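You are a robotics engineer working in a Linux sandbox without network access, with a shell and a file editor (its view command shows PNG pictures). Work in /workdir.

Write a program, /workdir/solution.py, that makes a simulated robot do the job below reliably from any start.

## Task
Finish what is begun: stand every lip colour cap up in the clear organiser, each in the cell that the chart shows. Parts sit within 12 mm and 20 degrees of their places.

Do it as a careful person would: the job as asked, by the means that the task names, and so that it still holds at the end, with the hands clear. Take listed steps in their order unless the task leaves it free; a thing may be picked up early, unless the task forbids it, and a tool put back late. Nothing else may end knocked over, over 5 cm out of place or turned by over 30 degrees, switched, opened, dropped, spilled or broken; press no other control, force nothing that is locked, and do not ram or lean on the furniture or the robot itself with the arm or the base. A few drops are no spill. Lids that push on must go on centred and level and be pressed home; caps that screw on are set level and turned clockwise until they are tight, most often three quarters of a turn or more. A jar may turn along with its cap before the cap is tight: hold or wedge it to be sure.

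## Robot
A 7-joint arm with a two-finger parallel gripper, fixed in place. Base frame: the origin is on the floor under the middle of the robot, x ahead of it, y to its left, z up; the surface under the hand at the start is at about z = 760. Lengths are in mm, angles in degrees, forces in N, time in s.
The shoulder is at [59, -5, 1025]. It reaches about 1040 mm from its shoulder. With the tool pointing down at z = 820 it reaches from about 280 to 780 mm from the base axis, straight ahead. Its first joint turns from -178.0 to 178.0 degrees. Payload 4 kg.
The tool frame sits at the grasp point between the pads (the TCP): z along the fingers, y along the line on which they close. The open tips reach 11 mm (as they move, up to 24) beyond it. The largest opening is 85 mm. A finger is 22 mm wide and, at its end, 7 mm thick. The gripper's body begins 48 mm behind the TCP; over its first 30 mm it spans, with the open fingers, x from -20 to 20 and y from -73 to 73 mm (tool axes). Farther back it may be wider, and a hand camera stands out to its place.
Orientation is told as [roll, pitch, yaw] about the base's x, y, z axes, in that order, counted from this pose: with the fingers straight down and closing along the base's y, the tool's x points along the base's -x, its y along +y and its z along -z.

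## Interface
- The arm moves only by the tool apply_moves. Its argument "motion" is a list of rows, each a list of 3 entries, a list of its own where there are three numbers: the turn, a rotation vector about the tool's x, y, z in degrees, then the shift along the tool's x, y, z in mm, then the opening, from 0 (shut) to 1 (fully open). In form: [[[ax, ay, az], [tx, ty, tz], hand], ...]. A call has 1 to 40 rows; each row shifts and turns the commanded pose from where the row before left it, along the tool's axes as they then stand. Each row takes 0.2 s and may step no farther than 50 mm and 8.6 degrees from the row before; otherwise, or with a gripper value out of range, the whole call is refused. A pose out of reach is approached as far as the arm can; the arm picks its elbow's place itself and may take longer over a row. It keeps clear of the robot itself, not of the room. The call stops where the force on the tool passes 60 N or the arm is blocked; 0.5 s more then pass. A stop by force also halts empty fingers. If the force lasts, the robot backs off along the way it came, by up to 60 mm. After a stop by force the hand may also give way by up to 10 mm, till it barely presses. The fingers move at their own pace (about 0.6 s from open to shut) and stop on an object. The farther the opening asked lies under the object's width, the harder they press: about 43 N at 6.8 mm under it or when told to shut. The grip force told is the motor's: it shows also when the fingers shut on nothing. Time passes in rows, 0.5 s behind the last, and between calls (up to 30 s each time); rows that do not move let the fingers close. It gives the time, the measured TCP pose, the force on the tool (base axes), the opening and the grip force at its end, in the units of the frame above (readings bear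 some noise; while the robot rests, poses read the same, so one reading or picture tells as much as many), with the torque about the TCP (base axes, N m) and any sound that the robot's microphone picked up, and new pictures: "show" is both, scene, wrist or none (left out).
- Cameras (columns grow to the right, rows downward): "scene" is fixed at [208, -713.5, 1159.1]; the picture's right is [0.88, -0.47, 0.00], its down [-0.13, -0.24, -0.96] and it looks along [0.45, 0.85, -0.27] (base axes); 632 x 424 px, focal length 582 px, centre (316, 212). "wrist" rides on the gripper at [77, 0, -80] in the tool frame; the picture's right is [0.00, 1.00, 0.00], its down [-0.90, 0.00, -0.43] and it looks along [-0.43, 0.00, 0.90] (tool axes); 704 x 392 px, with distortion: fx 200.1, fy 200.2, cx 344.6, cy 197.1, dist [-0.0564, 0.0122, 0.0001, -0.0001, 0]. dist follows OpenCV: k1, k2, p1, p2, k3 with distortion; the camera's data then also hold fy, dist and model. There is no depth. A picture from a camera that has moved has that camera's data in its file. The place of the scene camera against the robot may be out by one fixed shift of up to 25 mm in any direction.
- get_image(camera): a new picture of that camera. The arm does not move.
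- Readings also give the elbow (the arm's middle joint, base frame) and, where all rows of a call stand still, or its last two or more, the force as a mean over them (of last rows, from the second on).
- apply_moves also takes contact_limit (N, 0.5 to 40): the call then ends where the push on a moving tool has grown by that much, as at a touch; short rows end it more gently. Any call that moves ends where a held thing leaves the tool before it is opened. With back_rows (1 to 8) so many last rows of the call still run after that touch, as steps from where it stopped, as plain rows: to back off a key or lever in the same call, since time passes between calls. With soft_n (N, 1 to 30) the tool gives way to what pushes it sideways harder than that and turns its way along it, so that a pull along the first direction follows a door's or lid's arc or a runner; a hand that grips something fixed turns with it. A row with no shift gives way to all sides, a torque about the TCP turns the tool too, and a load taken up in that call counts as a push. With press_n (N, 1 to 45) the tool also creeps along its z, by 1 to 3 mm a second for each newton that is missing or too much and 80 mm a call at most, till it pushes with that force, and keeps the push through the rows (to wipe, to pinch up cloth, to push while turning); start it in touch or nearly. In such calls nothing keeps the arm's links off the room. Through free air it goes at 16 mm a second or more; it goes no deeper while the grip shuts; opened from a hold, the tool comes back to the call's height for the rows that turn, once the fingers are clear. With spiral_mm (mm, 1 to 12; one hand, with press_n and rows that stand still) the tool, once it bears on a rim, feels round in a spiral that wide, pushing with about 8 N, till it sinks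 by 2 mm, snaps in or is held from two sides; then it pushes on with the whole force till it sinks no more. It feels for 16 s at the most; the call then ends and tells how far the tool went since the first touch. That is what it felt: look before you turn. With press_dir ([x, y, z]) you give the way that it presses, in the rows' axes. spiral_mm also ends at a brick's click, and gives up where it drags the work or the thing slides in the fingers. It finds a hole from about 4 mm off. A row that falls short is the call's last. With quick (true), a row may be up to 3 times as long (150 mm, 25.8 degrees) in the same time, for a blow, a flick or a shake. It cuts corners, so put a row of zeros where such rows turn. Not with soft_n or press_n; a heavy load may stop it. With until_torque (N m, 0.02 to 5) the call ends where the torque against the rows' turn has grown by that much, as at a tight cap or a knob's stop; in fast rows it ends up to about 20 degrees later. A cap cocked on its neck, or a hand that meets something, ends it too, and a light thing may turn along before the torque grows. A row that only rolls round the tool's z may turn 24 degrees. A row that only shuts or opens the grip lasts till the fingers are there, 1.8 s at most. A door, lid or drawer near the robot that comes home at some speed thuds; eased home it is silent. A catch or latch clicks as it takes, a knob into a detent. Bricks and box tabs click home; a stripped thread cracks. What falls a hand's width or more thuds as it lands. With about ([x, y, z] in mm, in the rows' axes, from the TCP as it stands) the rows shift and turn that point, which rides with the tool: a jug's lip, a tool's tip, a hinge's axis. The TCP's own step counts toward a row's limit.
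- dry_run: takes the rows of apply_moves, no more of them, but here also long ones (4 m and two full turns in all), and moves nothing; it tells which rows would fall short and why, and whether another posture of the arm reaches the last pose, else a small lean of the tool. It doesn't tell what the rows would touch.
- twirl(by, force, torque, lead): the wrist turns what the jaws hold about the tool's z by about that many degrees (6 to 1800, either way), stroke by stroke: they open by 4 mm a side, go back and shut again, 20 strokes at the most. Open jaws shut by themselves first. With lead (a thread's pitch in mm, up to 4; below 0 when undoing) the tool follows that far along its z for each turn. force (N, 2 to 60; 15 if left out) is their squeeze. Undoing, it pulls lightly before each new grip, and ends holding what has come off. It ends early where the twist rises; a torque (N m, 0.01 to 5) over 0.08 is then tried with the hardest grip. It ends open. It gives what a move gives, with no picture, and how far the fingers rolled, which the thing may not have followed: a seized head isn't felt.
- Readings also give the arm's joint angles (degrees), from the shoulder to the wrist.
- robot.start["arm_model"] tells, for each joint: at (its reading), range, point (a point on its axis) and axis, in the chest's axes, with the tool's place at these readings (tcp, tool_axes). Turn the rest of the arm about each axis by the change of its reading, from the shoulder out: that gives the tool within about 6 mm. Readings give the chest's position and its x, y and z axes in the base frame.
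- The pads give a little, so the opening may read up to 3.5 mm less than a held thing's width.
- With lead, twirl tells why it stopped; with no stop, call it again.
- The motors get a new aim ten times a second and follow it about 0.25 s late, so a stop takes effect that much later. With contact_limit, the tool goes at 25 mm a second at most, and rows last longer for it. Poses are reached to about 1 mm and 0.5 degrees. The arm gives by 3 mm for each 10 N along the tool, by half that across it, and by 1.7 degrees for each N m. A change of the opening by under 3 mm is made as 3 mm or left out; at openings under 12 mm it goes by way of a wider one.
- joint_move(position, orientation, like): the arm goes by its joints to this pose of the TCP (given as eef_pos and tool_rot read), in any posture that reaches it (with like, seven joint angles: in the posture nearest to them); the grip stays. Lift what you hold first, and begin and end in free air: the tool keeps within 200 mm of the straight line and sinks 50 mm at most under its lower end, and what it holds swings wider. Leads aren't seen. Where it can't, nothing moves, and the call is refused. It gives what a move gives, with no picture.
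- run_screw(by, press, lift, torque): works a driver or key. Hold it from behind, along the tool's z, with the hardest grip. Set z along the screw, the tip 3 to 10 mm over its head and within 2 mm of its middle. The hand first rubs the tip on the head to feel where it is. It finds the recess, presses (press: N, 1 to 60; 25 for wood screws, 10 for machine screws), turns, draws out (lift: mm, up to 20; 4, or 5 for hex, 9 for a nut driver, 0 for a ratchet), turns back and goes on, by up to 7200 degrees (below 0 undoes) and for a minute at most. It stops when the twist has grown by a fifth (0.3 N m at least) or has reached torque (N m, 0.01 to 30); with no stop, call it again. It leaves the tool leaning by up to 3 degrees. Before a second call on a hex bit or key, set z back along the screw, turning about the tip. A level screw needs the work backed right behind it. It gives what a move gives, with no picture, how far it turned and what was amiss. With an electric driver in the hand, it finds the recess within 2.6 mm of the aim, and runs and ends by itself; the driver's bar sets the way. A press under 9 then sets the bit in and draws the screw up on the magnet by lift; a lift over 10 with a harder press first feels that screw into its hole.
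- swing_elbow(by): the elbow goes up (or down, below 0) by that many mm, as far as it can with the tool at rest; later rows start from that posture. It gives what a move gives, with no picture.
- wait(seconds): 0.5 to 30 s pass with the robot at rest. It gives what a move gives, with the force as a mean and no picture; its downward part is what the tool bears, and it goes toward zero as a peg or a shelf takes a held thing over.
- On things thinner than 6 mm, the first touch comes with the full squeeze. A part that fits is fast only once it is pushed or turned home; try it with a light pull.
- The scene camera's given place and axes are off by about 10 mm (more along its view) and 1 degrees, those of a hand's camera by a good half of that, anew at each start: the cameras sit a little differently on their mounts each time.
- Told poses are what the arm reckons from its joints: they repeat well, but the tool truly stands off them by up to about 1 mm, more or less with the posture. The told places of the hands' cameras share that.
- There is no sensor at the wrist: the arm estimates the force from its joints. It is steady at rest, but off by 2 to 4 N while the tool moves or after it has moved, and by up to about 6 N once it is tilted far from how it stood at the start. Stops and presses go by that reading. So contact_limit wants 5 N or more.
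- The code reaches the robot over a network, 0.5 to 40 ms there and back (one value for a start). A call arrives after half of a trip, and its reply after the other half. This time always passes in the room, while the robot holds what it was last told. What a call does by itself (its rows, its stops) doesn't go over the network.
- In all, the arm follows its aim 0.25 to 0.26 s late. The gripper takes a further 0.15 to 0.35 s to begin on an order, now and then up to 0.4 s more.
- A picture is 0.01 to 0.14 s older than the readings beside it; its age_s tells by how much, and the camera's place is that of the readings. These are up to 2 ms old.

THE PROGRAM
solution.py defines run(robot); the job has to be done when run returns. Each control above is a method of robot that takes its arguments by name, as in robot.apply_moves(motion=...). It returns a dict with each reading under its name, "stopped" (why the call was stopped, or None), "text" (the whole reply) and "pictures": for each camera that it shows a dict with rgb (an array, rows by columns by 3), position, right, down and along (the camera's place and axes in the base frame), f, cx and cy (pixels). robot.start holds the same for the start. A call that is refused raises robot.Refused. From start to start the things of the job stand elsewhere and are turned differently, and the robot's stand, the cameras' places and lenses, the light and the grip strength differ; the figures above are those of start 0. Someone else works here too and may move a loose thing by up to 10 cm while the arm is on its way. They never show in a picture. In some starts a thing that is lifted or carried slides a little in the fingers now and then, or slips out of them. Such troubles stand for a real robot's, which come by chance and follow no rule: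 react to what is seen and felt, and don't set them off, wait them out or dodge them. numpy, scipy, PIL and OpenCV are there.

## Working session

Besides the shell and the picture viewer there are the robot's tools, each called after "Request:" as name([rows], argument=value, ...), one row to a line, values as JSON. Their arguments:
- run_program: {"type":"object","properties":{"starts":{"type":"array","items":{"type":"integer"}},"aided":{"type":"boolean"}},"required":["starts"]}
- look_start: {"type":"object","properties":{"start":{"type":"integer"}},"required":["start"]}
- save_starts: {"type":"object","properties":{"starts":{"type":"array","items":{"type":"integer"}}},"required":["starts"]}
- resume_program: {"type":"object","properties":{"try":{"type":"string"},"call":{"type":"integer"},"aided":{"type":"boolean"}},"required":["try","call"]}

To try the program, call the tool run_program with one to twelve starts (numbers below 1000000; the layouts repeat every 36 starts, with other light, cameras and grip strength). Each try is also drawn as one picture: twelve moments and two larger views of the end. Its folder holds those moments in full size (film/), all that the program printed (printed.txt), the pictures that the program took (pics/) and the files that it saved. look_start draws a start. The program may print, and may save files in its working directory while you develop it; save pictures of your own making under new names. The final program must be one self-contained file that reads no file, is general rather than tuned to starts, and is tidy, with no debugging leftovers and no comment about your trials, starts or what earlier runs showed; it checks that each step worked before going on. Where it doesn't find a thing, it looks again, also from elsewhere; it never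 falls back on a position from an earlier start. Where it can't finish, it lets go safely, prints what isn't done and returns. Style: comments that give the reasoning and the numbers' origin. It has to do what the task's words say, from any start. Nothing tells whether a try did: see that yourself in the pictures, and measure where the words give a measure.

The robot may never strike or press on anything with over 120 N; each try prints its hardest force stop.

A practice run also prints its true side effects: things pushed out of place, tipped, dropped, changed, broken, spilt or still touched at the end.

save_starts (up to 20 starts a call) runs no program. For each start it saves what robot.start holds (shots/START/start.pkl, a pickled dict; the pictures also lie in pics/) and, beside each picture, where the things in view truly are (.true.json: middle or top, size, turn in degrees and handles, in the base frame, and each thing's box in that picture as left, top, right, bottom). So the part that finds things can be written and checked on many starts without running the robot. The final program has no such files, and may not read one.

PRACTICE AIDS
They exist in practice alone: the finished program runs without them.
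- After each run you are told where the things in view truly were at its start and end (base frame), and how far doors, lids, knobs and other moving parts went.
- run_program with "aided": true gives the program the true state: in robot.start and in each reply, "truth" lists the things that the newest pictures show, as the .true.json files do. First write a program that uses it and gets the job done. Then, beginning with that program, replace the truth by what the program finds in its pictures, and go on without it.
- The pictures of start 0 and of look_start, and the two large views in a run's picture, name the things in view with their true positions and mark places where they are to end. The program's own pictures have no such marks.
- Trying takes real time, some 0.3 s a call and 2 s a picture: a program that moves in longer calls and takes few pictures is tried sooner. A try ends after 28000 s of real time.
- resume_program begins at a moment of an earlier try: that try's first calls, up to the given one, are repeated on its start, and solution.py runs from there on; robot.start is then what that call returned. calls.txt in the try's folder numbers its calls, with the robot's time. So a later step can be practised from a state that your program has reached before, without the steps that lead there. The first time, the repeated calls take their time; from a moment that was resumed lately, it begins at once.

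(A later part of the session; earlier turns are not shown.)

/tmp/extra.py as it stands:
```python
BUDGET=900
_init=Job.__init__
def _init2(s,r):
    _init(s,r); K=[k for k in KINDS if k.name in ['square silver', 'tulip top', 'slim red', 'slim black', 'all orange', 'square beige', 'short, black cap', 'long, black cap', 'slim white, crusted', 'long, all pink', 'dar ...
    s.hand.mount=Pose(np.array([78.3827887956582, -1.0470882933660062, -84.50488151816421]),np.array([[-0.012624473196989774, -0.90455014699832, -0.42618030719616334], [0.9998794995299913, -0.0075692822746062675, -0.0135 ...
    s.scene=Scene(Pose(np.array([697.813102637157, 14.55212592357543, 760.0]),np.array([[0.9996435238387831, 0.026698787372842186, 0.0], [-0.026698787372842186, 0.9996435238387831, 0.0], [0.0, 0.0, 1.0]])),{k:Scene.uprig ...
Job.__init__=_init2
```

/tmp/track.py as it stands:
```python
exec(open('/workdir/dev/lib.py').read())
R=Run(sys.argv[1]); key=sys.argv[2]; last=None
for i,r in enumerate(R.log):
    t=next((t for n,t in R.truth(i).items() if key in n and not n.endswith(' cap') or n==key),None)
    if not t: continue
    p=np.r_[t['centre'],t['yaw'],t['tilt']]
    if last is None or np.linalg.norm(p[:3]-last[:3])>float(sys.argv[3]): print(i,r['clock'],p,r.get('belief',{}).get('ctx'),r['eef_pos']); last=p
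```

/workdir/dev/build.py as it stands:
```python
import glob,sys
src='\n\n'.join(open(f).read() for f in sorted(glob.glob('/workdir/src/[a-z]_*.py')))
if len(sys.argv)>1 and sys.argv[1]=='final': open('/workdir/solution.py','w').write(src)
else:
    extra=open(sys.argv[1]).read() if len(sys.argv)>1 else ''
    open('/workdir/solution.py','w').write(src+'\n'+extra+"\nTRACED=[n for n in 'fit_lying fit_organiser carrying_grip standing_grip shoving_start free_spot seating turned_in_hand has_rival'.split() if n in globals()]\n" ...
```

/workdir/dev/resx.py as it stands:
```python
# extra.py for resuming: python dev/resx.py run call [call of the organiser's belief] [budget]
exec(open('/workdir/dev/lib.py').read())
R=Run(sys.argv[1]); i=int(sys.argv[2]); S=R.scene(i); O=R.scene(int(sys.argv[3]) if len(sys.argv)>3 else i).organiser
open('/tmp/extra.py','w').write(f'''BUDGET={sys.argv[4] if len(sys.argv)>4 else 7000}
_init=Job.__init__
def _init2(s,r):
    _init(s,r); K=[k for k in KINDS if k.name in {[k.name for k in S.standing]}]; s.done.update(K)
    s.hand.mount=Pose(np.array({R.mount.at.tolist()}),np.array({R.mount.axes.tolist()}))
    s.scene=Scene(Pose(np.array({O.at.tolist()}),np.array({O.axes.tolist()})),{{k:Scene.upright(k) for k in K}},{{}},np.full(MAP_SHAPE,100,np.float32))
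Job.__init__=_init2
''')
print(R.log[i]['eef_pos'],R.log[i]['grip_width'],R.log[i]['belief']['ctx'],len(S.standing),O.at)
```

```bash
cd /workdir; grep -n -E "^   #(25[5-9]|26[0-9]|27[0-9]|28[0-9]) |Job\.(take|advance|insert|lay)" runs/021_start166/trace.txt | awk -F: '$1>540 && $1<615' | cut -c1-170
```

```text
541:> Job.advance red stripes
558:>> Job.take <all purple [ 560.9 -202.3  768.5] h55.8 z0.00> G(P[ 560.9 -202.3  785. ][ 0.   0.  55.8] w25.0 room3.0 cost-0.7)
561:   #255 apply w1175 c677 [561.2, -202.2, 784.6] [-0.2, 0.1, 56.2] F [-0.1, 0.1, 0.5] g 16.8 42.6 J [ -22   47    1   86   -1   47 -101]   
562:   #256 apply w1179 c678 [560.5, -202.3, 830.4] [0.1, -0.1, 55.7] F [0.4, -1.4, -0.9] g 16.8 42.8 J [ -22   44    0   84    0   53 -102] PIC  
563:> Job.lay_down 
566:   #257 apply w1182 c680 [560.6, -202.3, 879.9] [0.0, -0.1, 55.7] F [2.8, -1.9, -0.4] g 16.8 42.8 J [ -22   40    0   81    0   60 -102]   
567:   #258 joint w1187 c684 [616.9, 38.5, 867.9] [0.0, 0.0, 131.5] F [0.2, -2.5, -0.6] g 16.5 43.0 J [  4  43   1  77   0  60 -52]   
568:   #259 joint w1192 c687 [557.5, 288.0, 854.7] [-0.2, 0.0, -152.8] F [2.9, -3.3, 1.6] g 16.5 42.5 J [30 46 -1 74  0 60 -3]   
569:   #260 apply w1194 c688 [620.3, 319.5, 806.9] [-0.2, 0.0, -152.9] F [-0.1, -1.2, 0.1] g 16.5 42.3 J [29 58  0 56  0 66 -2]   
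570:   #261 apply w1197 c690 [619.2, 319.6, 784.6] [-0.2, 0.1, -152.4] F [-0.6, -1.4, 1.9] g 16.5 43.2 J [29 60  0 57  0 63 -2]   
571:   #262 apply w1199 c692 [619.2, 320.0, 829.7] [-0.2, 0.3, -152.9] F [0.9, 1.0, -1.3] g 27.3 0.1 J [29 57  0 55  0 68 -3]   
572:> Job.advance red stripes
578:   #263 apply w1203 c694 [592.9, 305.8, 855.0] [-0.2, 0.4, -152.9] F [0.9, -0.8, -0.1] g 27.3 0.0 J [29 51 -1 63  0 66 -3]   
579:   #264 joint w1206 c698 [545.0, -108.7, 855.3] [-0.1, 0.0, 115.6] F [0.6, 1.1, -2.3] g 27.3 0.1 J [-12  37   1  92  -1  51 -51]   
580:   #265 apply w1209 c699 [614.0, -122.2, 829.7] [0.2, -0.1, 115.1] F [-1.7, 0.8, -0.9] g 85.3 0.0 J [-12  47   2  77  -2  57 -51] PIC  
588:>> Job.take <red, silver cap [ 628.8 -151.3  767.5] h111.6 z0.00> G(P[ 615.9 -122.6  786.8][ -0.  -12.  111.6] w18.0 room-0.3 cost3.1)
589:   #266 apply w1213 c703 [616.4, -122.8, 813.5] [0.0, -11.9, 111.6] F [-1.2, -1.9, -0.2] g 17.7 0.1 J [-18  53  -2  67  -8  67 -47]   
590:   #267 apply w1216 c705 [615.5, -122.3, 785.7] [0.0, -11.9, 111.7] F [0.3, -0.7, 1.3] g 17.7 0.0 J [-18  55  -2  69  -8  64 -47]   
591:   #268 apply w1218 c706 [615.5, -122.4, 785.9] [0.0, -11.9, 111.6] F [0.3, 0.1, 1.5] g 15.1 42.6 J [-18  55  -2  69  -8  64 -47]   
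592:   #269 apply w1222 c708 [616.0, -123.0, 832.0] [0.0, -11.9, 111.7] F [1.1, 0.3, 0.7] g 15.1 42.9 J [-18  52  -2  66  -8  69 -48] PIC  
593:> Job.lay_down 
596:   #270 apply w1227 c710 [547.2, -110.1, 856.9] [-0.1, -12.2, 111.6] F [0.9, -2.1, -1.0] g 15.1 43.2 J [-20  42  -2  83  -9  63 -46]   
597:   #271 joint w1232 c712 [472.3, 209.2, 856.3] [-0.2, -11.9, -156.2] F [0.7, -2.5, 1.2] g 15.1 43.2 J [26 40  0 86 -1 66 -2]   
598:   #272 apply w1234 c714 [591.0, 262.6, 807.8] [0.0, -12.0, -156.1] F [-0.5, 0.8, 1.0] g 15.1 42.4 J [26 61  1 52 -1 79 -2]   
599:   #273 apply w1238 c716 [590.7, 261.9, 785.8] [0.0, -11.9, -156.1] F [1.4, -0.5, 3.1] g 15.1 42.9 J [26 62  1 53 -1 77 -2]   
600:   #274 apply w1239 c718 [590.1, 261.8, 830.5] [0.0, -11.9, -156.1] F [1.3, -1.0, -0.7] g 24.9 0.1 J [26 59  1 51 -1 82 -2]   
601:> Job.advance red stripes
606:   #275 apply w1241 c719 [526.3, 232.8, 854.9] [0.0, -11.8, -156.1] F [1.2, -1.1, 0.2] g 24.9 0.0 J [26 47  0 72  0 73 -2]   
607:   #276 joint w1244 c722 [558.8, -165.2, 854.7] [-0.3, 0.1, 114.1] F [1.7, 0.0, -0.9] g 24.9 0.1 J [-18  40   2  86  -1  54 -46]   
608:   #277 apply w1247 c724 [625.7, -184.7, 829.6] [0.4, -0.1, 113.7] F [-1.3, -1.6, -0.5] g 49.6 0.0 J [-17  50   2  69  -2  61 -47] PIC  
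```

```bash
cd /workdir; python dev/resx.py 021_start166 274 274 700; python dev/build.py /tmp/extra.py
```

```text
[590.1, 261.8, 830.5] 24.9 ['Job.lay_down'] 12 [697.22 -85.77 760.  ]
```

Request:
resume_program(try="021_start166", call=274, aided=true)

```text
start 166: the program ran to its end; ended at 1213 s after 211 calls; force stops 0; side effects: lip black/cap is still touched; picture: runs/025_start166/film.png
truly, at the start (base frame, mm): clear lipstick organiser middle [697.0, -86.0, 791.0], turned -91.0 degrees; black lipstick middle [504.0, -78.0, 770.0], turned -152.0 degrees; pale pink lemon-print lip gloss middle [611.0, -91.0, 769.0], turned 76.0 degrees; lilac-cap lip gloss middle [619.0, -217.0, 769.0], turned 22.0 degrees; peach lemon-print lip gloss middle [698.0, -241.0, 769.0], turned -97.0 degrees; square pink lipstick middle [671.0, -257.0, 771.0], turned -98.0 degrees; gold-cap lip gloss middle [693.0, -310.0, 768.0], turned -91.0 degrees; crusted cream lip oil middle [683.0, 131.0, 768.0], turned 81.0 degrees; silver-cap lip gloss middle [638.0, -168.0, 768.0], turned 24.0 degrees; purple lip cream middle [557.0, -217.0, 768.0], turned -34.0 degrees; coral and pink lip tint middle [620.0, -35.0, 768.0], turned -161.0 degrees; flower-cap lip gloss middle [606.0, -49.0, 767.0], turned 15.0 degrees; red-striped lip tint middle [631.0, -196.0, 769.0], turned 24.0 degrees; crusted white lip tint middle [687.0, 112.0, 766.0], turned 82.0 degrees; clear pink lip gloss middle [709.0, -194.0, 768.0], turned -96.0 degrees; short pink black-cap lip gloss middle [672.0, 74.0, 768.0], turned 83.0 degrees
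truly, at the end (base frame, mm): clear lipstick organiser middle [697.0, -86.0, 791.0], turned -91.0 degrees; black lipstick middle [662.0, -24.0, 792.0], turned -110.0 degrees; pale pink lemon-print lip gloss middle [661.0, -48.0, 786.0], turned -92.0 degrees; lilac-cap lip gloss middle [601.0, -311.0, 769.0], turned 88.0 degrees; peach lemon-print lip gloss middle [698.0, -241.0, 769.0], turned -97.0 degrees; square pink lipstick middle [671.0, -257.0, 771.0], turned -98.0 degrees; gold-cap lip gloss middle [693.0, -310.0, 768.0], turned -91.0 degrees; silver-cap lip gloss middle [685.0, -47.0, 803.0], turned -81.0 degrees; purple lip cream middle [686.0, -73.0, 808.0], turned -141.0 degrees; coral and pink lip tint middle [685.0, -98.0, 807.0], turned -92.0 degrees; flower-cap lip gloss middle [684.0, -125.0, 804.0], turned -91.0 degrees; red-striped lip tint middle [683.0, -148.0, 789.0], turned -147.0 degrees; clear pink lip gloss middle [710.0, -48.0, 823.0], turned -85.0 degrees; short pink black-cap lip gloss middle [712.0, -74.0, 806.0], turned -86.0 degrees; long red black-cap lip gloss middle [710.0, -98.0, 813.0], turned -74.0 degrees; frosted-cap lip tint middle [710.0, -123.0, 824.0], turned -80.0 degrees
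DEV BUDGET OVER
```

```bash
cd /workdir; grep -E "Job\.(take|survey|search|shove|inspect)|PRINT|seating|find_upright|Route.plan.* [2-9]\.[0-9]s$" runs/025_start166/trace.txt | cut -c1-170 | head -90; python /tmp/track.py 025_start166 "red str" 15 | cut -c1-150
```

```text
> Job.survey 
>> Job.inspect 
    Scene.find_upright -> (<dark red, grey cap [ 712.3 -122.6  837.5] h180.0 z1.00>, 0.60, 1.16, 3.10) 0.1s
    Scene.find_upright -> (<square silver [734.3 -21.  842.9] h71.6 z1.00>, 0.81, 0.92, 0.63) 0.1s
    Scene.find_upright -> (<short, black cap [712.8 -73.4 823. ] h180.0 z1.00>, 0.55, 1.21, 3.14) 0.1s
    Scene.find_upright -> (<slim red [734.2 -98.9 847. ] h0.0 z1.00>, 0.43, 2.33, 0.85) 0.0s
    Scene.find_upright -> (<tulip top [735.5 -74.7 843.5] h0.0 z1.00>, 0.72, 1.07, 1.12) 0.0s
    Scene.find_upright -> (<all orange [ 732.4 -149.7  847.5] h0.0 z1.00>, 0.75, 1.84, 0.29) 0.1s
    Scene.find_upright -> (<long, all pink [711.8 -46.9 834. ] h180.0 z1.00>, 0.81, 1.05, 3.11) 0.1s
    Scene.find_upright -> (<mauve, pink cap [ 708.  -149.   841.2] h135.0 z1.00>, 0.61, 1.24, 3.10) 0.1s
    Scene.find_upright -> (<long, black cap [711.6 -98.5 830.5] h153.4 z1.00>, 0.63, 1.29, 3.12) 0.1s
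    Scene.find_upright -> (<square beige [733.8 -48.9 843. ] h-90.0 z1.00>, 0.83, 1.49, 0.47) 0.1s
    Scene.find_upright -> (<slim black [ 733.  -124.7  847. ] h0.0 z1.00>, 0.83, 2.56, 0.44) 0.1s
    Scene.find_upright -> (<slim white, crusted [710.9 -21.9 831.2] h180.0 z1.00>, 0.94, 0.99, 3.12) 0.1s
   Job.inspect -> (., ., .) 1.1s
>> Job.take <red stripes [ 269.7 -102.2  769. ] h73.6 z0.00> G(P[281.  -63.8 781.5][-0.  62.  73.6] w26.0 room3.0 cost0.2)
    seating -> (0.50, 0.00) 0.1s
    Scene.find_upright -> (<red stripes [ 682.2 -147.8  811. ] h180.0 z1.00>, 0.71, 1.12, 1.05) 0.0s
>> Job.take <cream, crusted [671.7 158.3 768. ] h167.6 z0.00> G(P[631.1 167.3 781.5][  0.   62.  167.6] w24.0 room3.0 cost0.1)
    seating -> (0.50, 0.00) 0.1s
    Scene.find_upright -> (<cream, crusted [684.7 -22.7 812.5] h155.6 z1.00>, 0.82, 1.07, 1.05) 0.0s
>> Job.take <pale pink, lemon [599.7 -87.5 769. ] h167.2 z0.00> G(P[580.4 -83.2 786.8][  0.   12.  167.2] w26.0 room3.0 cost-0.4)
>> Job.take <flowers on the cap [602.  -33.3 766.8] h106.0 z0.00> G(P[590.4   7.1 786.9][  0. -12. 106.] w21.5 room3.0 cost0.6)
>> Job.take <coral and pink [623.3 -43.4 768. ] h-71.0 z0.00> G(P[615.4 -20.5 786.8][  0. -12. -71.] w24.0 room3.0 cost-0.4)
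>> Job.take <coral and pink [544.1 395.2 768. ] h-144.7 z0.00> G(P[507.5 369.3 781.5][   0.    62.  -144.7] w24.0 room3.0 cost0.0)
    seating -> (0.50, 0.00) 0.1s
    Scene.find_upright -> (<coral and pink [684.8 -97.3 815.7] h153.4 z1.00>, 0.65, 1.42, 1.04) 0.0s
>> Job.take <flowers on the cap [588.1 380.7 766.8] h-145.0 z0.00> G(P[542.9 349.1 781.5][   0.   62. -145.] w21.5 room3.0 cost0.0)
    seating -> (8.00, -2.75) 0.1s
    Scene.find_upright -> (<flowers on the cap [ 683.8 -124.5  818. ] h180.0 z1.00>, 0.68, 1.32, 1.04) 0.0s
>> Job.take <all purple [618.4 322.3 768.5] h-152.6 z0.00> G(P[569.5 297.  781.5][   0.    62.  -152.6] w25.0 room3.0 cost0.0)
    seating -> (8.00, 0.00) 0.1s
    Scene.find_upright -> (<all purple [687.8 -72.3 821.5] h0.0 z1.00>, 0.75, 1.18, 1.04) 0.0s
>> Job.take <red, silver cap [616.5 274.3 767.5] h-153.8 z0.00> G(P[566.2 249.6 781.5][   0.    62.  -153.8] w23.0 room3.0 cost0.0)
    seating -> (18.50, 0.00) 0.1s
    Scene.find_upright -> (<red, silver cap [687.2 -48.  821.9] h180.0 z1.00>, 0.69, 0.94, 1.04) 0.0s
>> Job.take <pale pink, lemon [650.7 231.2 769. ] h-161.0 z0.00> G(P[618.1 220.  781.5][  -0.   62. -161.] w26.0 room3.0 cost0.0)
    seating -> (0.50, 0.00) 0.1s
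    Scene.find_upright -> (<pale pink, lemon [661.2 -47.6 796.5] h161.6 z1.00>, 0.72, 1.02, 1.06) 0.0s
>> Job.take <black lipstick [513.7 -95.8 770. ] h-62.6 z0.00> G(P[513.7 -95.8 784.9][  0.    0.  -62.6] w28.0 room3.0 cost-0.7)
>> Job.take <black lipstick [618.3 319.2 770. ] h-152.5 z0.00> G(P[580.  299.3 781.5][   0.    62.  -152.5] w28.0 room3.0 cost0.0)
    seating -> (17.00, 0.00) 0.1s
PRINT DEV BUDGET OVER
0 717.9 [ 264. -123.  769.  -17.   90.] None [590.2, 261.7, 830.5]
30 792.9 [ 264. -123.  814.  -17.   90.] ['Job.advance', 'Job.take'] [281.4, -63.7, 826.8]
31 796.1 [ 263. -124.  934.  -17.   90.] ['Job.advance', 'Job.insert'] [280.7, -64.2, 946.4]
32 798.2 [ 424.  -46.  845. -104.   46.] ['Job.advance', 'Job.insert'] [448.6, -19.9, 897.1]
33 800.3 [ 683. -148.  998. -146.    0.] ['Job.advance', 'Job.insert'] [669.7, -147.8, 1059.6]
35 802.8 [ 683. -148.  838. -147.    1.] ['Job.advance', 'Job.insert'] [669.9, -147.4, 899.9]
36 807.4 [ 683. -148.  790. -147.    0.] ['Job.advance', 'Job.insert'] [670.2, -147.5, 851.4]
```

```bash
cd /workdir; echo "BUDGET=8000" > /tmp/extra.py; python dev/build.py /tmp/extra.py; rm -rf /tmp/src_026; cp -r src /tmp/src_026; cp dev/e_tubes.tpl /tmp/e_026.tpl; awk 'length>120{print FILENAME": "FNR}' src/*.py
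```

```text
(no output)
```

Request:
run_program(starts=[199,200,207,208,209,210,211,212,213,214,215,216], aided=true)

```text
start 199: the program did not end by itself; ended at 432 s after 162 calls; force stops 0; side effects: none; picture: runs/026_start199/film.png
truly, at the start (base frame, mm): clear lipstick organiser middle [697.0, -36.0, 791.0], turned -91.0 degrees; black lipstick middle [542.0, 67.0, 770.0], turned 175.0 degrees; pale pink lemon-print lip gloss middle [611.0, -41.0, 769.0], turned 76.0 degrees; lilac-cap lip gloss middle [613.0, -166.0, 769.0], turned 32.0 degrees; peach lemon-print lip gloss middle [698.0, -191.0, 769.0], turned -97.0 degrees; square pink lipstick middle [671.0, -207.0, 771.0], turned -98.0 degrees; gold-cap lip gloss middle [715.0, -261.0, 768.0], turned -85.0 degrees; crusted cream lip oil middle [683.0, 181.0, 768.0], turned 81.0 degrees; silver-cap lip gloss middle [638.0, -118.0, 768.0], turned 24.0 degrees; purple lip cream middle [531.0, -109.0, 768.0], turned -7.0 degrees; coral and pink lip tint middle [620.0, 15.0, 768.0], turned -161.0 degrees; flower-cap lip gloss middle [606.0, 1.0, 767.0], turned 15.0 degrees; red-striped lip tint middle [631.0, -146.0, 769.0], turned 24.0 degrees; crusted white lip tint middle [687.0, 162.0, 766.0], turned 82.0 degrees; clear pink lip gloss middle [712.0, -139.0, 768.0], turned -93.0 degrees; short pink black-cap lip gloss middle [672.0, 124.0, 768.0], turned 83.0 degrees
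truly, at the end (base frame, mm): clear lipstick organiser middle [697.0, -36.0, 791.0], turned -91.0 degrees; black lipstick middle [542.0, 67.0, 770.0], turned 175.0 degrees; pale pink lemon-print lip gloss middle [611.0, -41.0, 769.0], turned 76.0 degrees; lilac-cap lip gloss middle [613.0, -166.0, 769.0], turned 32.0 degrees; peach lemon-print lip gloss middle [698.0, -191.0, 769.0], turned -97.0 degrees; square pink lipstick middle [671.0, -207.0, 771.0], turned -98.0 degrees; gold-cap lip gloss middle [715.0, -261.0, 768.0], turned -85.0 degrees; crusted cream lip oil middle [685.0, 220.0, 768.0], turned -96.0 degrees; silver-cap lip gloss middle [637.0, -117.0, 768.0], turned 24.0 degrees; purple lip cream middle [531.0, -109.0, 768.0], turned -7.0 degrees; coral and pink lip tint middle [620.0, 15.0, 768.0], turned -161.0 degrees; flower-cap lip gloss middle [606.0, 2.0, 767.0], turned 16.0 degrees; red-striped lip tint middle [631.0, -145.0, 769.0], turned 24.0 degrees; crusted white lip tint middle [689.0, 174.0, 766.0], turned 87.0 degrees; clear pink lip gloss middle [712.0, -139.0, 768.0], turned -93.0 degrees; short pink black-cap lip gloss middle [709.0, -23.0, 806.0], turned -179.0 degrees
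Looking again: long, black cap was hemmed in.
Looking again: slim white, crusted was hemmed in.

start 200: the program ran to its end; ended at 1803 s after 644 calls; force stops 0; side effects: none; picture: runs/026_start200/film.png
truly, at the start (base frame, mm): clear lipstick organiser middle [747.0, 14.0, 791.0], turned -91.0 degrees; black lipstick middle [576.0, -21.0, 770.0], turned -174.0 degrees; pale pink lemon-print lip gloss middle [661.0, 9.0, 769.0], turned 76.0 degrees; lilac-cap lip gloss middle [669.0, -117.0, 769.0], turned 22.0 degrees; peach lemon-print lip gloss middle [748.0, -141.0, 769.0], turned -97.0 degrees; square pink lipstick middle [668.0, -177.0, 771.0], turned -96.0 degrees; gold-cap lip gloss middle [793.0, -206.0, 768.0], turned -95.0 degrees; crusted cream lip oil middle [733.0, 231.0, 768.0], turned 81.0 degrees; silver-cap lip gloss middle [688.0, -68.0, 768.0], turned 24.0 degrees; purple lip cream middle [630.0, -106.0, 768.0], turned -11.0 degrees; coral and pink lip tint middle [670.0, 65.0, 768.0], turned -161.0 degrees; flower-cap lip gloss middle [613.0, 70.0, 767.0], turned 15.0 degrees; red-striped lip tint middle [681.0, -96.0, 769.0], turned 24.0 degrees; crusted white lip tint middle [737.0, 212.0, 766.0], turned 82.0 degrees; clear pink lip gloss middle [763.0, -91.0, 768.0], turned -95.0 degrees; short pink black-cap lip gloss middle [722.0, 174.0, 768.0], turned 83.0 degrees
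truly, at the end (base frame, mm): clear lipstick organiser middle [747.0, 14.0, 791.0], turned -91.0 degrees; black lipstick middle [711.0, 77.0, 776.0], turned -29.0 degrees; pale pink lemon-print lip gloss middle [710.0, 51.0, 786.0], turned 9.0 degrees; lilac-cap lip gloss middle [710.0, 28.0, 788.0], turned -102.0 degrees; peach lemon-print lip gloss middle [709.0, 3.0, 788.0], turned -125.0 degrees; square pink lipstick middle [709.0, -22.0, 776.0], turned -91.0 degrees; gold-cap lip gloss middle [708.0, -49.0, 789.0], turned -91.0 degrees; crusted cream lip oil middle [735.0, 77.0, 796.0], turned 57.0 degrees; silver-cap lip gloss middle [735.0, 54.0, 803.0], turned -44.0 degrees; purple lip cream middle [735.0, 26.0, 808.0], turned -128.0 degrees; coral and pink lip tint middle [733.0, 2.0, 807.0], turned -75.0 degrees; crusted white lip tint middle [761.0, 76.0, 813.0], turned -71.0 degrees; clear pink lip gloss middle [761.0, 51.0, 823.0], turned -90.0 degrees; frosted-cap lip tint middle [758.0, -22.0, 824.0], turned -113.0 degrees; pink-cap lip gloss middle [759.0, -49.0, 825.0], turned -98.0 degrees; square silver lip gloss middle [786.0, 75.0, 829.0], turned -91.0 degrees
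Looking again: long, black cap was hemmed in.
Looking again: short, black cap was hemmed in.
Looking again: long, black cap was hemmed in.
Looking again: pale pink, lemon is no longer where it was.
All lip colours stand in their cells.

start 207: the program ran to its end; ended at 1625 s after 594 calls; force stops 0; side effects: none; picture: runs/026_start207/film.png
truly, at the start (base frame, mm): clear lipstick organiser middle [697.0, -36.0, 791.0], turned -91.0 degrees; black lipstick middle [510.0, -5.0, 770.0], turned -152.0 degrees; pale pink lemon-print lip gloss middle [611.0, -41.0, 769.0], turned 76.0 degrees; lilac-cap lip gloss middle [619.0, -167.0, 769.0], turned 22.0 degrees; peach lemon-print lip gloss middle [768.0, -209.0, 769.0], turned -110.0 degrees; square pink lipstick middle [671.0, -207.0, 771.0], turned -98.0 degrees; gold-cap lip gloss middle [724.0, -261.0, 768.0], turned -91.0 degrees; crusted cream lip oil middle [683.0, 181.0, 768.0], turned 81.0 degrees; silver-cap lip gloss middle [638.0, -118.0, 768.0], turned 24.0 degrees; purple lip cream middle [577.0, -183.0, 768.0], turned 1.0 degrees; coral and pink lip tint middle [620.0, 15.0, 768.0], turned -161.0 degrees; flower-cap lip gloss middle [606.0, 1.0, 767.0], turned 15.0 degrees; red-striped lip tint middle [631.0, -146.0, 769.0], turned 24.0 degrees; crusted white lip tint middle [687.0, 162.0, 766.0], turned 82.0 degrees; clear pink lip gloss middle [709.0, -144.0, 768.0], turned -96.0 degrees; short pink black-cap lip gloss middle [672.0, 124.0, 768.0], turned 83.0 degrees
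truly, at the end (base frame, mm): clear lipstick organiser middle [697.0, -36.0, 791.0], turned -91.0 degrees; black lipstick middle [662.0, 27.0, 776.0], turned -109.0 degrees; pale pink lemon-print lip gloss middle [661.0, 3.0, 786.0], turned -93.0 degrees; lilac-cap lip gloss middle [660.0, -23.0, 788.0], turned -90.0 degrees; peach lemon-print lip gloss middle [659.0, -47.0, 788.0], turned -102.0 degrees; square pink lipstick middle [659.0, -75.0, 776.0], turned -91.0 degrees; gold-cap lip gloss middle [659.0, -99.0, 789.0], turned -92.0 degrees; crusted cream lip oil middle [685.0, 27.0, 796.0], turned 158.0 degrees; purple lip cream middle [686.0, -23.0, 808.0], turned -132.0 degrees; coral and pink lip tint middle [685.0, -48.0, 807.0], turned -80.0 degrees; crusted white lip tint middle [710.0, 28.0, 813.0], turned -83.0 degrees; clear pink lip gloss middle [711.0, 3.0, 823.0], turned -62.0 degrees; frosted-cap lip tint middle [709.0, -73.0, 824.0], turned -89.0 degrees; pink-cap lip gloss middle [710.0, -100.0, 825.0], turned -98.0 degrees; square silver lip gloss middle [736.0, 25.0, 829.0], turned -91.0 degrees; square beige lip gloss middle [736.0, 0.0, 831.0], turned -92.0 degrees
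Looking again: short, black cap was hemmed in.
Looking again: long, black cap was hemmed in.
All lip colours stand in their cells.

start 208: the program ran to its end; ended at 1698 s after 611 calls; force stops 0; side effects: none; picture: runs/026_start208/film.png
truly, at the start (base frame, mm): clear lipstick organiser middle [697.0, -86.0, 791.0], turned -91.0 degrees; black lipstick middle [503.0, -89.0, 770.0], turned -145.0 degrees; pale pink lemon-print lip gloss middle [611.0, -91.0, 769.0], turned 76.0 degrees; lilac-cap lip gloss middle [619.0, -217.0, 769.0], turned 22.0 degrees; peach lemon-print lip gloss middle [698.0, -241.0, 769.0], turned -97.0 degrees; square pink lipstick middle [723.0, -286.0, 771.0], turned -78.0 degrees; gold-cap lip gloss middle [597.0, -308.0, 768.0], turned -81.0 degrees; crusted cream lip oil middle [683.0, 131.0, 768.0], turned 81.0 degrees; silver-cap lip gloss middle [638.0, -168.0, 768.0], turned 24.0 degrees; purple lip cream middle [581.0, -173.0, 768.0], turned -13.0 degrees; coral and pink lip tint middle [620.0, -35.0, 768.0], turned -161.0 degrees; flower-cap lip gloss middle [572.0, -26.0, 767.0], turned 19.0 degrees; red-striped lip tint middle [631.0, -196.0, 769.0], turned 24.0 degrees; crusted white lip tint middle [687.0, 112.0, 766.0], turned 82.0 degrees; clear pink lip gloss middle [709.0, -194.0, 768.0], turned -96.0 degrees; short pink black-cap lip gloss middle [672.0, 74.0, 768.0], turned 83.0 degrees
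truly, at the end (base frame, mm): clear lipstick organiser middle [697.0, -86.0, 791.0], turned -91.0 degrees; black lipstick middle [662.0, -24.0, 776.0], turned -112.0 degrees; pale pink lemon-print lip gloss middle [660.0, -48.0, 786.0], turned -90.0 degrees; lilac-cap lip gloss middle [659.0, -72.0, 788.0], turned -93.0 degrees; peach lemon-print lip gloss middle [660.0, -98.0, 788.0], turned -92.0 degrees; square pink lipstick middle [659.0, -124.0, 776.0], turned -93.0 degrees; gold-cap lip gloss middle [659.0, -146.0, 789.0], turned -111.0 degrees; crusted cream lip oil middle [686.0, -24.0, 796.0], turned -73.0 degrees; silver-cap lip gloss middle [687.0, -46.0, 803.0], turned -80.0 degrees; purple lip cream middle [684.0, -74.0, 808.0], turned -118.0 degrees; crusted white lip tint middle [712.0, -24.0, 813.0], turned -142.0 degrees; clear pink lip gloss middle [711.0, -48.0, 823.0], turned -93.0 degrees; short pink black-cap lip gloss middle [710.0, -72.0, 806.0], turned -118.0 degrees; pink-cap lip gloss middle [708.0, -151.0, 825.0], turned -92.0 degrees; square silver lip gloss middle [736.0, -25.0, 829.0], turned -91.0 degrees; square beige lip gloss middle [735.0, -49.0, 831.0], turned -90.0 degrees
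Looking again: long, black cap was hemmed in.
Looking again: short, black cap was hemmed in.
Looking again: brown, gold cap slipped out of the fingers.
All lip colours stand in their cells.

start 209: the program ran to its end; ended at 1639 s after 596 calls; force stops 0; side effects: none; picture: runs/026_start209/film.png
truly, at the start (base frame, mm): clear lipstick organiser middle [697.0, -36.0, 791.0], turned -91.0 degrees; black lipstick middle [519.0, 22.0, 770.0], turned -176.0 degrees; pale pink lemon-print lip gloss middle [611.0, -41.0, 769.0], turned 76.0 degrees; lilac-cap lip gloss middle [619.0, -167.0, 769.0], turned 22.0 degrees; peach lemon-print lip gloss middle [698.0, -191.0, 769.0], turned -97.0 degrees; square pink lipstick middle [671.0, -207.0, 771.0], turned -98.0 degrees; gold-cap lip gloss middle [739.0, -258.0, 768.0], turned -93.0 degrees; crusted cream lip oil middle [683.0, 181.0, 768.0], turned 81.0 degrees; silver-cap lip gloss middle [638.0, -118.0, 768.0], turned 24.0 degrees; purple lip cream middle [523.0, -127.0, 768.0], turned -43.0 degrees; coral and pink lip tint middle [620.0, 15.0, 768.0], turned -161.0 degrees; flower-cap lip gloss middle [606.0, 1.0, 767.0], turned 15.0 degrees; red-striped lip tint middle [631.0, -146.0, 769.0], turned 24.0 degrees; crusted white lip tint middle [687.0, 162.0, 766.0], turned 82.0 degrees; clear pink lip gloss middle [709.0, -144.0, 768.0], turned -96.0 degrees; short pink black-cap lip gloss middle [672.0, 124.0, 768.0], turned 83.0 degrees
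truly, at the end (base frame, mm): clear lipstick organiser middle [697.0, -36.0, 791.0], turned -91.0 degrees; black lipstick middle [662.0, 28.0, 776.0], turned -116.0 degrees; pale pink lemon-print lip gloss middle [661.0, 2.0, 786.0], turned -92.0 degrees; lilac-cap lip gloss middle [660.0, -22.0, 788.0], turned -91.0 degrees; peach lemon-print lip gloss middle [660.0, -48.0, 788.0], turned -96.0 degrees; square pink lipstick middle [658.0, -72.0, 776.0], turned -93.0 degrees; gold-cap lip gloss middle [659.0, -99.0, 789.0], turned -91.0 degrees; silver-cap lip gloss middle [685.0, 2.0, 803.0], turned -96.0 degrees; purple lip cream middle [685.0, -25.0, 808.0], turned -142.0 degrees; coral and pink lip tint middle [683.0, -49.0, 807.0], turned -132.0 degrees; red-striped lip tint middle [684.0, -98.0, 789.0], turned -108.0 degrees; clear pink lip gloss middle [710.0, 2.0, 823.0], turned -91.0 degrees; long red black-cap lip gloss middle [708.0, -51.0, 813.0], turned 65.0 degrees; frosted-cap lip tint middle [709.0, -74.0, 824.0], turned -16.0 degrees; pink-cap lip gloss middle [709.0, -99.0, 825.0], turned -90.0 degrees; square silver lip gloss middle [736.0, 25.0, 829.0], turned -91.0 degrees
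Looking again: short, black cap was hemmed in.
All lip colours stand in their cells.

start 210: the program ran to its end; ended at 1961 s after 719 calls; force stops 0; side effects: none; picture: runs/026_start210/film.png
truly, at the start (base frame, mm): clear lipstick organiser middle [747.0, 14.0, 791.0], turned -91.0 degrees; black lipstick middle [565.0, 9.0, 770.0], turned -170.0 degrees; pale pink lemon-print lip gloss middle [661.0, 9.0, 769.0], turned 76.0 degrees; lilac-cap lip gloss middle [669.0, -117.0, 769.0], turned 22.0 degrees; peach lemon-print lip gloss middle [838.0, -163.0, 769.0], turned -114.0 degrees; square pink lipstick middle [721.0, -157.0, 771.0], turned -98.0 degrees; gold-cap lip gloss middle [698.0, -193.0, 768.0], turned -109.0 degrees; crusted cream lip oil middle [733.0, 231.0, 768.0], turned 81.0 degrees; silver-cap lip gloss middle [688.0, -68.0, 768.0], turned 24.0 degrees; purple lip cream middle [618.0, -127.0, 768.0], turned -2.0 degrees; coral and pink lip tint middle [670.0, 65.0, 768.0], turned -161.0 degrees; flower-cap lip gloss middle [656.0, 51.0, 767.0], turned 15.0 degrees; red-striped lip tint middle [681.0, -96.0, 769.0], turned 24.0 degrees; crusted white lip tint middle [737.0, 212.0, 766.0], turned 82.0 degrees; clear pink lip gloss middle [759.0, -94.0, 768.0], turned -96.0 degrees; short pink black-cap lip gloss middle [722.0, 174.0, 768.0], turned 83.0 degrees
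truly, at the end (base frame, mm): clear lipstick organiser middle [747.0, 14.0, 791.0], turned -91.0 degrees; black lipstick middle [711.0, 77.0, 776.0], turned -110.0 degrees; pale pink lemon-print lip gloss middle [710.0, 51.0, 786.0], turned -90.0 degrees; lilac-cap lip gloss middle [709.0, 28.0, 788.0], turned -93.0 degrees; peach lemon-print lip gloss middle [709.0, 2.0, 788.0], turned -130.0 degrees; square pink lipstick middle [708.0, -23.0, 776.0], turned -92.0 degrees; gold-cap lip gloss middle [707.0, -49.0, 789.0], turned -91.0 degrees; crusted cream lip oil middle [735.0, 76.0, 796.0], turned 56.0 degrees; purple lip cream middle [734.0, 27.0, 808.0], turned -131.0 degrees; coral and pink lip tint middle [733.0, 0.0, 807.0], turned -131.0 degrees; crusted white lip tint middle [760.0, 75.0, 813.0], turned 38.0 degrees; clear pink lip gloss middle [760.0, 49.0, 823.0], turned -91.0 degrees; frosted-cap lip tint middle [758.0, -24.0, 824.0], turned -83.0 degrees; pink-cap lip gloss middle [757.0, -49.0, 825.0], turned -92.0 degrees; square silver lip gloss middle [786.0, 75.0, 829.0], turned -91.0 degrees; square beige lip gloss middle [786.0, 51.0, 831.0], turned -91.0 degrees
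Looking again: short, black cap was hemmed in.
Looking again: short, black cap was hemmed in.
Looking again: long, black cap was hemmed in.
Looking again: the fingers did not shut on slim white, crusted.
All lip colours stand in their cells.

start 211: the program ran to its end; ended at 1784 s after 637 calls; force stops 0; side effects: none; picture: runs/026_start211/film.png
truly, at the start (base frame, mm): clear lipstick organiser middle [729.0, -38.0, 791.0], turned -92.0 degrees; black lipstick middle [542.0, 50.0, 770.0], turned 180.0 degrees; pale pink lemon-print lip gloss middle [611.0, -41.0, 769.0], turned 76.0 degrees; lilac-cap lip gloss middle [619.0, -167.0, 769.0], turned 22.0 degrees; peach lemon-print lip gloss middle [698.0, -191.0, 769.0], turned -97.0 degrees; square pink lipstick middle [686.0, -259.0, 771.0], turned -90.0 degrees; gold-cap lip gloss middle [797.0, -227.0, 768.0], turned -92.0 degrees; crusted cream lip oil middle [683.0, 181.0, 768.0], turned 81.0 degrees; silver-cap lip gloss middle [638.0, -118.0, 768.0], turned 24.0 degrees; purple lip cream middle [570.0, -177.0, 768.0], turned 2.0 degrees; coral and pink lip tint middle [620.0, 15.0, 768.0], turned -161.0 degrees; flower-cap lip gloss middle [606.0, 1.0, 767.0], turned 15.0 degrees; red-striped lip tint middle [631.0, -146.0, 769.0], turned 24.0 degrees; crusted white lip tint middle [687.0, 162.0, 766.0], turned 82.0 degrees; clear pink lip gloss middle [709.0, -144.0, 768.0], turned -96.0 degrees; short pink black-cap lip gloss middle [672.0, 124.0, 768.0], turned 83.0 degrees
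truly, at the end (base frame, mm): clear lipstick organiser middle [729.0, -38.0, 791.0], turned -92.0 degrees; black lipstick middle [692.0, 26.0, 776.0], turned -111.0 degrees; pale pink lemon-print lip gloss middle [694.0, 0.0, 786.0], turned -91.0 degrees; lilac-cap lip gloss middle [691.0, -24.0, 788.0], turned -94.0 degrees; peach lemon-print lip gloss middle [692.0, -49.0, 788.0], turned -113.0 degrees; square pink lipstick middle [691.0, -74.0, 776.0], turned -92.0 degrees; gold-cap lip gloss middle [691.0, -99.0, 789.0], turned -92.0 degrees; silver-cap lip gloss middle [717.0, 1.0, 803.0], turned -92.0 degrees; purple lip cream middle [717.0, -25.0, 808.0], turned -141.0 degrees; coral and pink lip tint middle [717.0, -49.0, 807.0], turned -95.0 degrees; red-striped lip tint middle [715.0, -100.0, 789.0], turned -105.0 degrees; long red black-cap lip gloss middle [741.0, -49.0, 813.0], turned -53.0 degrees; frosted-cap lip tint middle [740.0, -74.0, 824.0], turned -101.0 degrees; pink-cap lip gloss middle [740.0, -105.0, 825.0], turned -89.0 degrees; square silver lip gloss middle [768.0, 23.0, 829.0], turned -92.0 degrees; square beige lip gloss middle [768.0, -1.0, 831.0], turned -92.0 degrees
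Looking again: short, black cap was hemmed in.
Looking again: long, black cap was hemmed in.
Looking again: long, black cap was hemmed in.
Looking again: slim white, crusted looks like another from close by.
All lip colours stand in their cells.

start 212: the program ran to its end; ended at 1765 s after 650 calls; force stops 0; side effects: none; picture: runs/026_start212/film.png
truly, at the start (base frame, mm): clear lipstick organiser middle [697.0, 64.0, 791.0], turned -91.0 degrees; black lipstick middle [527.0, 122.0, 770.0], turned -177.0 degrees; pale pink lemon-print lip gloss middle [611.0, 59.0, 769.0], turned 76.0 degrees; lilac-cap lip gloss middle [619.0, -67.0, 769.0], turned 23.0 degrees; peach lemon-print lip gloss middle [699.0, -90.0, 769.0], turned -97.0 degrees; square pink lipstick middle [615.0, -133.0, 771.0], turned -113.0 degrees; gold-cap lip gloss middle [732.0, -154.0, 768.0], turned -97.0 degrees; crusted cream lip oil middle [683.0, 281.0, 768.0], turned 81.0 degrees; silver-cap lip gloss middle [638.0, -18.0, 768.0], turned 24.0 degrees; purple lip cream middle [545.0, -51.0, 768.0], turned -7.0 degrees; coral and pink lip tint middle [620.0, 115.0, 768.0], turned -161.0 degrees; flower-cap lip gloss middle [606.0, 102.0, 767.0], turned 16.0 degrees; red-striped lip tint middle [631.0, -45.0, 769.0], turned 24.0 degrees; crusted white lip tint middle [687.0, 262.0, 766.0], turned 82.0 degrees; clear pink lip gloss middle [709.0, -44.0, 768.0], turned -96.0 degrees; short pink black-cap lip gloss middle [672.0, 225.0, 768.0], turned 83.0 degrees
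truly, at the end (base frame, mm): clear lipstick organiser middle [697.0, 64.0, 791.0], turned -91.0 degrees; black lipstick middle [661.0, 126.0, 776.0], turned -106.0 degrees; pale pink lemon-print lip gloss middle [662.0, 101.0, 786.0], turned -91.0 degrees; lilac-cap lip gloss middle [661.0, 76.0, 788.0], turned -91.0 degrees; peach lemon-print lip gloss middle [660.0, 52.0, 788.0], turned -113.0 degrees; square pink lipstick middle [658.0, 26.0, 776.0], turned -90.0 degrees; gold-cap lip gloss middle [659.0, 1.0, 789.0], turned -82.0 degrees; purple lip cream middle [685.0, 77.0, 808.0], turned -122.0 degrees; coral and pink lip tint middle [685.0, 52.0, 807.0], turned -90.0 degrees; red-striped lip tint middle [683.0, 0.0, 789.0], turned -137.0 degrees; frosted-cap lip tint middle [709.0, 29.0, 824.0], turned -116.0 degrees; pink-cap lip gloss middle [707.0, -2.0, 825.0], turned -40.0 degrees; square beige lip gloss middle [735.0, 100.0, 831.0], turned -91.0 degrees; tulip-top lip gloss middle [735.0, 76.0, 831.0], turned -91.0 degrees; slim red lip gloss middle [734.0, 51.0, 831.0], turned -91.0 degrees; slim black lip gloss middle [734.0, 26.0, 832.0], turned -91.0 degrees
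Looking again: long, black cap was hemmed in.
Looking again: short, black cap was hemmed in.
All lip colours stand in their cells.

start 213: the simulator could not run this start; take another

start 214: the program ran to its end; ended at 1920 s after 720 calls; force stops 0; side effects: none; picture: runs/026_start214/film.png
truly, at the start (base frame, mm): clear lipstick organiser middle [757.0, -90.0, 791.0], turned -91.0 degrees; black lipstick middle [531.0, -44.0, 770.0], turned -176.0 degrees; pale pink lemon-print lip gloss middle [611.0, -91.0, 769.0], turned 76.0 degrees; lilac-cap lip gloss middle [619.0, -217.0, 769.0], turned 22.0 degrees; peach lemon-print lip gloss middle [732.0, -244.0, 769.0], turned -95.0 degrees; square pink lipstick middle [715.0, -301.0, 771.0], turned -82.0 degrees; gold-cap lip gloss middle [606.0, -298.0, 768.0], turned -102.0 degrees; crusted cream lip oil middle [683.0, 131.0, 768.0], turned 81.0 degrees; silver-cap lip gloss middle [638.0, -168.0, 768.0], turned 24.0 degrees; purple lip cream middle [544.0, -190.0, 768.0], turned -15.0 degrees; coral and pink lip tint middle [620.0, -35.0, 768.0], turned -161.0 degrees; flower-cap lip gloss middle [606.0, -49.0, 767.0], turned 15.0 degrees; red-striped lip tint middle [631.0, -196.0, 769.0], turned 24.0 degrees; crusted white lip tint middle [687.0, 112.0, 766.0], turned 82.0 degrees; clear pink lip gloss middle [709.0, -194.0, 768.0], turned -96.0 degrees; short pink black-cap lip gloss middle [672.0, 74.0, 768.0], turned 83.0 degrees
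truly, at the end (base frame, mm): clear lipstick organiser middle [757.0, -90.0, 791.0], turned -91.0 degrees; black lipstick middle [721.0, -28.0, 776.0], turned -109.0 degrees; pale pink lemon-print lip gloss middle [721.0, -52.0, 786.0], turned -91.0 degrees; lilac-cap lip gloss middle [719.0, -76.0, 788.0], turned -93.0 degrees; peach lemon-print lip gloss middle [719.0, -102.0, 788.0], turned -102.0 degrees; square pink lipstick middle [718.0, -127.0, 776.0], turned -92.0 degrees; gold-cap lip gloss middle [718.0, -153.0, 789.0], turned -91.0 degrees; crusted cream lip oil middle [746.0, -27.0, 796.0], turned -81.0 degrees; silver-cap lip gloss middle [745.0, -51.0, 803.0], turned -102.0 degrees; purple lip cream middle [745.0, -78.0, 808.0], turned -142.0 degrees; coral and pink lip tint middle [744.0, -103.0, 807.0], turned -89.0 degrees; crusted white lip tint middle [770.0, -27.0, 813.0], turned -92.0 degrees; clear pink lip gloss middle [770.0, -55.0, 823.0], turned -91.0 degrees; short pink black-cap lip gloss middle [770.0, -77.0, 806.0], turned -91.0 degrees; pink-cap lip gloss middle [768.0, -155.0, 825.0], turned -95.0 degrees; square silver lip gloss middle [795.0, -28.0, 829.0], turned -91.0 degrees
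Looking again: long, black cap was hemmed in.
All lip colours stand in their cells.

start 215: the program ran to its end; ended at 1583 s after 574 calls; force stops 0; side effects: none; picture: runs/026_start215/film.png
truly, at the start (base frame, mm): clear lipstick organiser middle [697.0, -36.0, 791.0], turned -91.0 degrees; black lipstick middle [530.0, 69.0, 770.0], turned -161.0 degrees; pale pink lemon-print lip gloss middle [611.0, -41.0, 769.0], turned 76.0 degrees; lilac-cap lip gloss middle [619.0, -167.0, 769.0], turned 22.0 degrees; peach lemon-print lip gloss middle [698.0, -191.0, 769.0], turned -97.0 degrees; square pink lipstick middle [619.0, -224.0, 771.0], turned -102.0 degrees; gold-cap lip gloss middle [795.0, -251.0, 768.0], turned -92.0 degrees; crusted cream lip oil middle [683.0, 181.0, 768.0], turned 81.0 degrees; silver-cap lip gloss middle [638.0, -118.0, 768.0], turned 24.0 degrees; purple lip cream middle [562.0, -138.0, 768.0], turned -6.0 degrees; coral and pink lip tint middle [620.0, 15.0, 768.0], turned -161.0 degrees; flower-cap lip gloss middle [607.0, 3.0, 767.0], turned 16.0 degrees; red-striped lip tint middle [631.0, -146.0, 769.0], turned 24.0 degrees; crusted white lip tint middle [687.0, 162.0, 766.0], turned 82.0 degrees; clear pink lip gloss middle [709.0, -144.0, 768.0], turned -96.0 degrees; short pink black-cap lip gloss middle [672.0, 124.0, 768.0], turned 83.0 degrees
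truly, at the end (base frame, mm): clear lipstick organiser middle [697.0, -36.0, 791.0], turned -91.0 degrees; black lipstick middle [662.0, 26.0, 776.0], turned -110.0 degrees; pale pink lemon-print lip gloss middle [660.0, 1.0, 786.0], turned -112.0 degrees; lilac-cap lip gloss middle [660.0, -24.0, 788.0], turned -93.0 degrees; peach lemon-print lip gloss middle [660.0, -48.0, 788.0], turned -113.0 degrees; square pink lipstick middle [659.0, -74.0, 776.0], turned -91.0 degrees; gold-cap lip gloss middle [658.0, -97.0, 789.0], turned -80.0 degrees; crusted cream lip oil middle [686.0, 26.0, 796.0], turned 68.0 degrees; silver-cap lip gloss middle [685.0, 5.0, 803.0], turned -81.0 degrees; purple lip cream middle [685.0, -25.0, 808.0], turned -131.0 degrees; coral and pink lip tint middle [684.0, -49.0, 807.0], turned -68.0 degrees; crusted white lip tint middle [711.0, 26.0, 813.0], turned -45.0 degrees; clear pink lip gloss middle [710.0, 1.0, 823.0], turned -93.0 degrees; frosted-cap lip tint middle [708.0, -74.0, 824.0], turned -151.0 degrees; pink-cap lip gloss middle [708.0, -102.0, 825.0], turned -93.0 degrees; square silver lip gloss middle [736.0, 25.0, 829.0], turned -91.0 degrees
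Looking again: long, black cap was hemmed in.
All lip colours stand in their cells.

start 216: the program ran to its end; ended at 2783 s after 1092 calls; force stops 0; side effects: none; picture: runs/026_start216/film.png
truly, at the start (base frame, mm): clear lipstick organiser middle [527.0, 24.0, 791.0], turned -90.0 degrees; pale pink lemon-print lip gloss middle [661.0, -41.0, 769.0], turned 76.0 degrees; lilac-cap lip gloss middle [669.0, -167.0, 769.0], turned 23.0 degrees; peach lemon-print lip gloss middle [849.0, -189.0, 769.0], turned -119.0 degrees; square pink lipstick middle [771.0, -102.0, 771.0], turned -122.0 degrees; gold-cap lip gloss middle [811.0, -258.0, 768.0], turned -80.0 degrees; crusted cream lip oil middle [733.0, 181.0, 768.0], turned 81.0 degrees; silver-cap lip gloss middle [688.0, -118.0, 768.0], turned 24.0 degrees; purple lip cream middle [584.0, -141.0, 768.0], turned -45.0 degrees; coral and pink lip tint middle [670.0, 15.0, 768.0], turned -161.0 degrees; flower-cap lip gloss middle [656.0, 2.0, 767.0], turned 16.0 degrees; red-striped lip tint middle [681.0, -145.0, 769.0], turned 24.0 degrees; crusted white lip tint middle [737.0, 162.0, 766.0], turned 82.0 degrees; clear pink lip gloss middle [783.0, -44.0, 768.0], turned -103.0 degrees; short pink black-cap lip gloss middle [722.0, 125.0, 768.0], turned 83.0 degrees; long red black-cap lip gloss middle [740.0, 139.0, 768.0], turned 83.0 degrees
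truly, at the end (base frame, mm): clear lipstick organiser middle [527.0, 24.0, 791.0], turned -90.0 degrees; pale pink lemon-print lip gloss middle [489.0, 61.0, 786.0], turned -70.0 degrees; lilac-cap lip gloss middle [488.0, 36.0, 788.0], turned -88.0 degrees; peach lemon-print lip gloss middle [489.0, 12.0, 788.0], turned -112.0 degrees; square pink lipstick middle [773.0, -114.0, 771.0], turned -111.0 degrees; gold-cap lip gloss middle [490.0, -38.0, 789.0], turned -90.0 degrees; crusted cream lip oil middle [514.0, 87.0, 796.0], turned -90.0 degrees; silver-cap lip gloss middle [513.0, 62.0, 803.0], turned -60.0 degrees; purple lip cream middle [515.0, 35.0, 808.0], turned -130.0 degrees; coral and pink lip tint middle [513.0, 11.0, 807.0], turned 133.0 degrees; flower-cap lip gloss middle [515.0, -16.0, 804.0], turned -90.0 degrees; red-striped lip tint middle [515.0, -37.0, 789.0], turned -63.0 degrees; crusted white lip tint middle [539.0, 86.0, 813.0], turned -109.0 degrees; clear pink lip gloss middle [539.0, 61.0, 823.0], turned -48.0 degrees; frosted-cap lip tint middle [538.0, -14.0, 824.0], turned 61.0 degrees; pink-cap lip gloss middle [539.0, -41.0, 825.0], turned -81.0 degrees
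Looking again: short, black cap was hemmed in.
Looking again: short, black cap was hemmed in.
Looking again: slim white, crusted was hemmed in.
Looking again: red stripes was hemmed in.
Not seen standing in its cell: square pink lipstick
```

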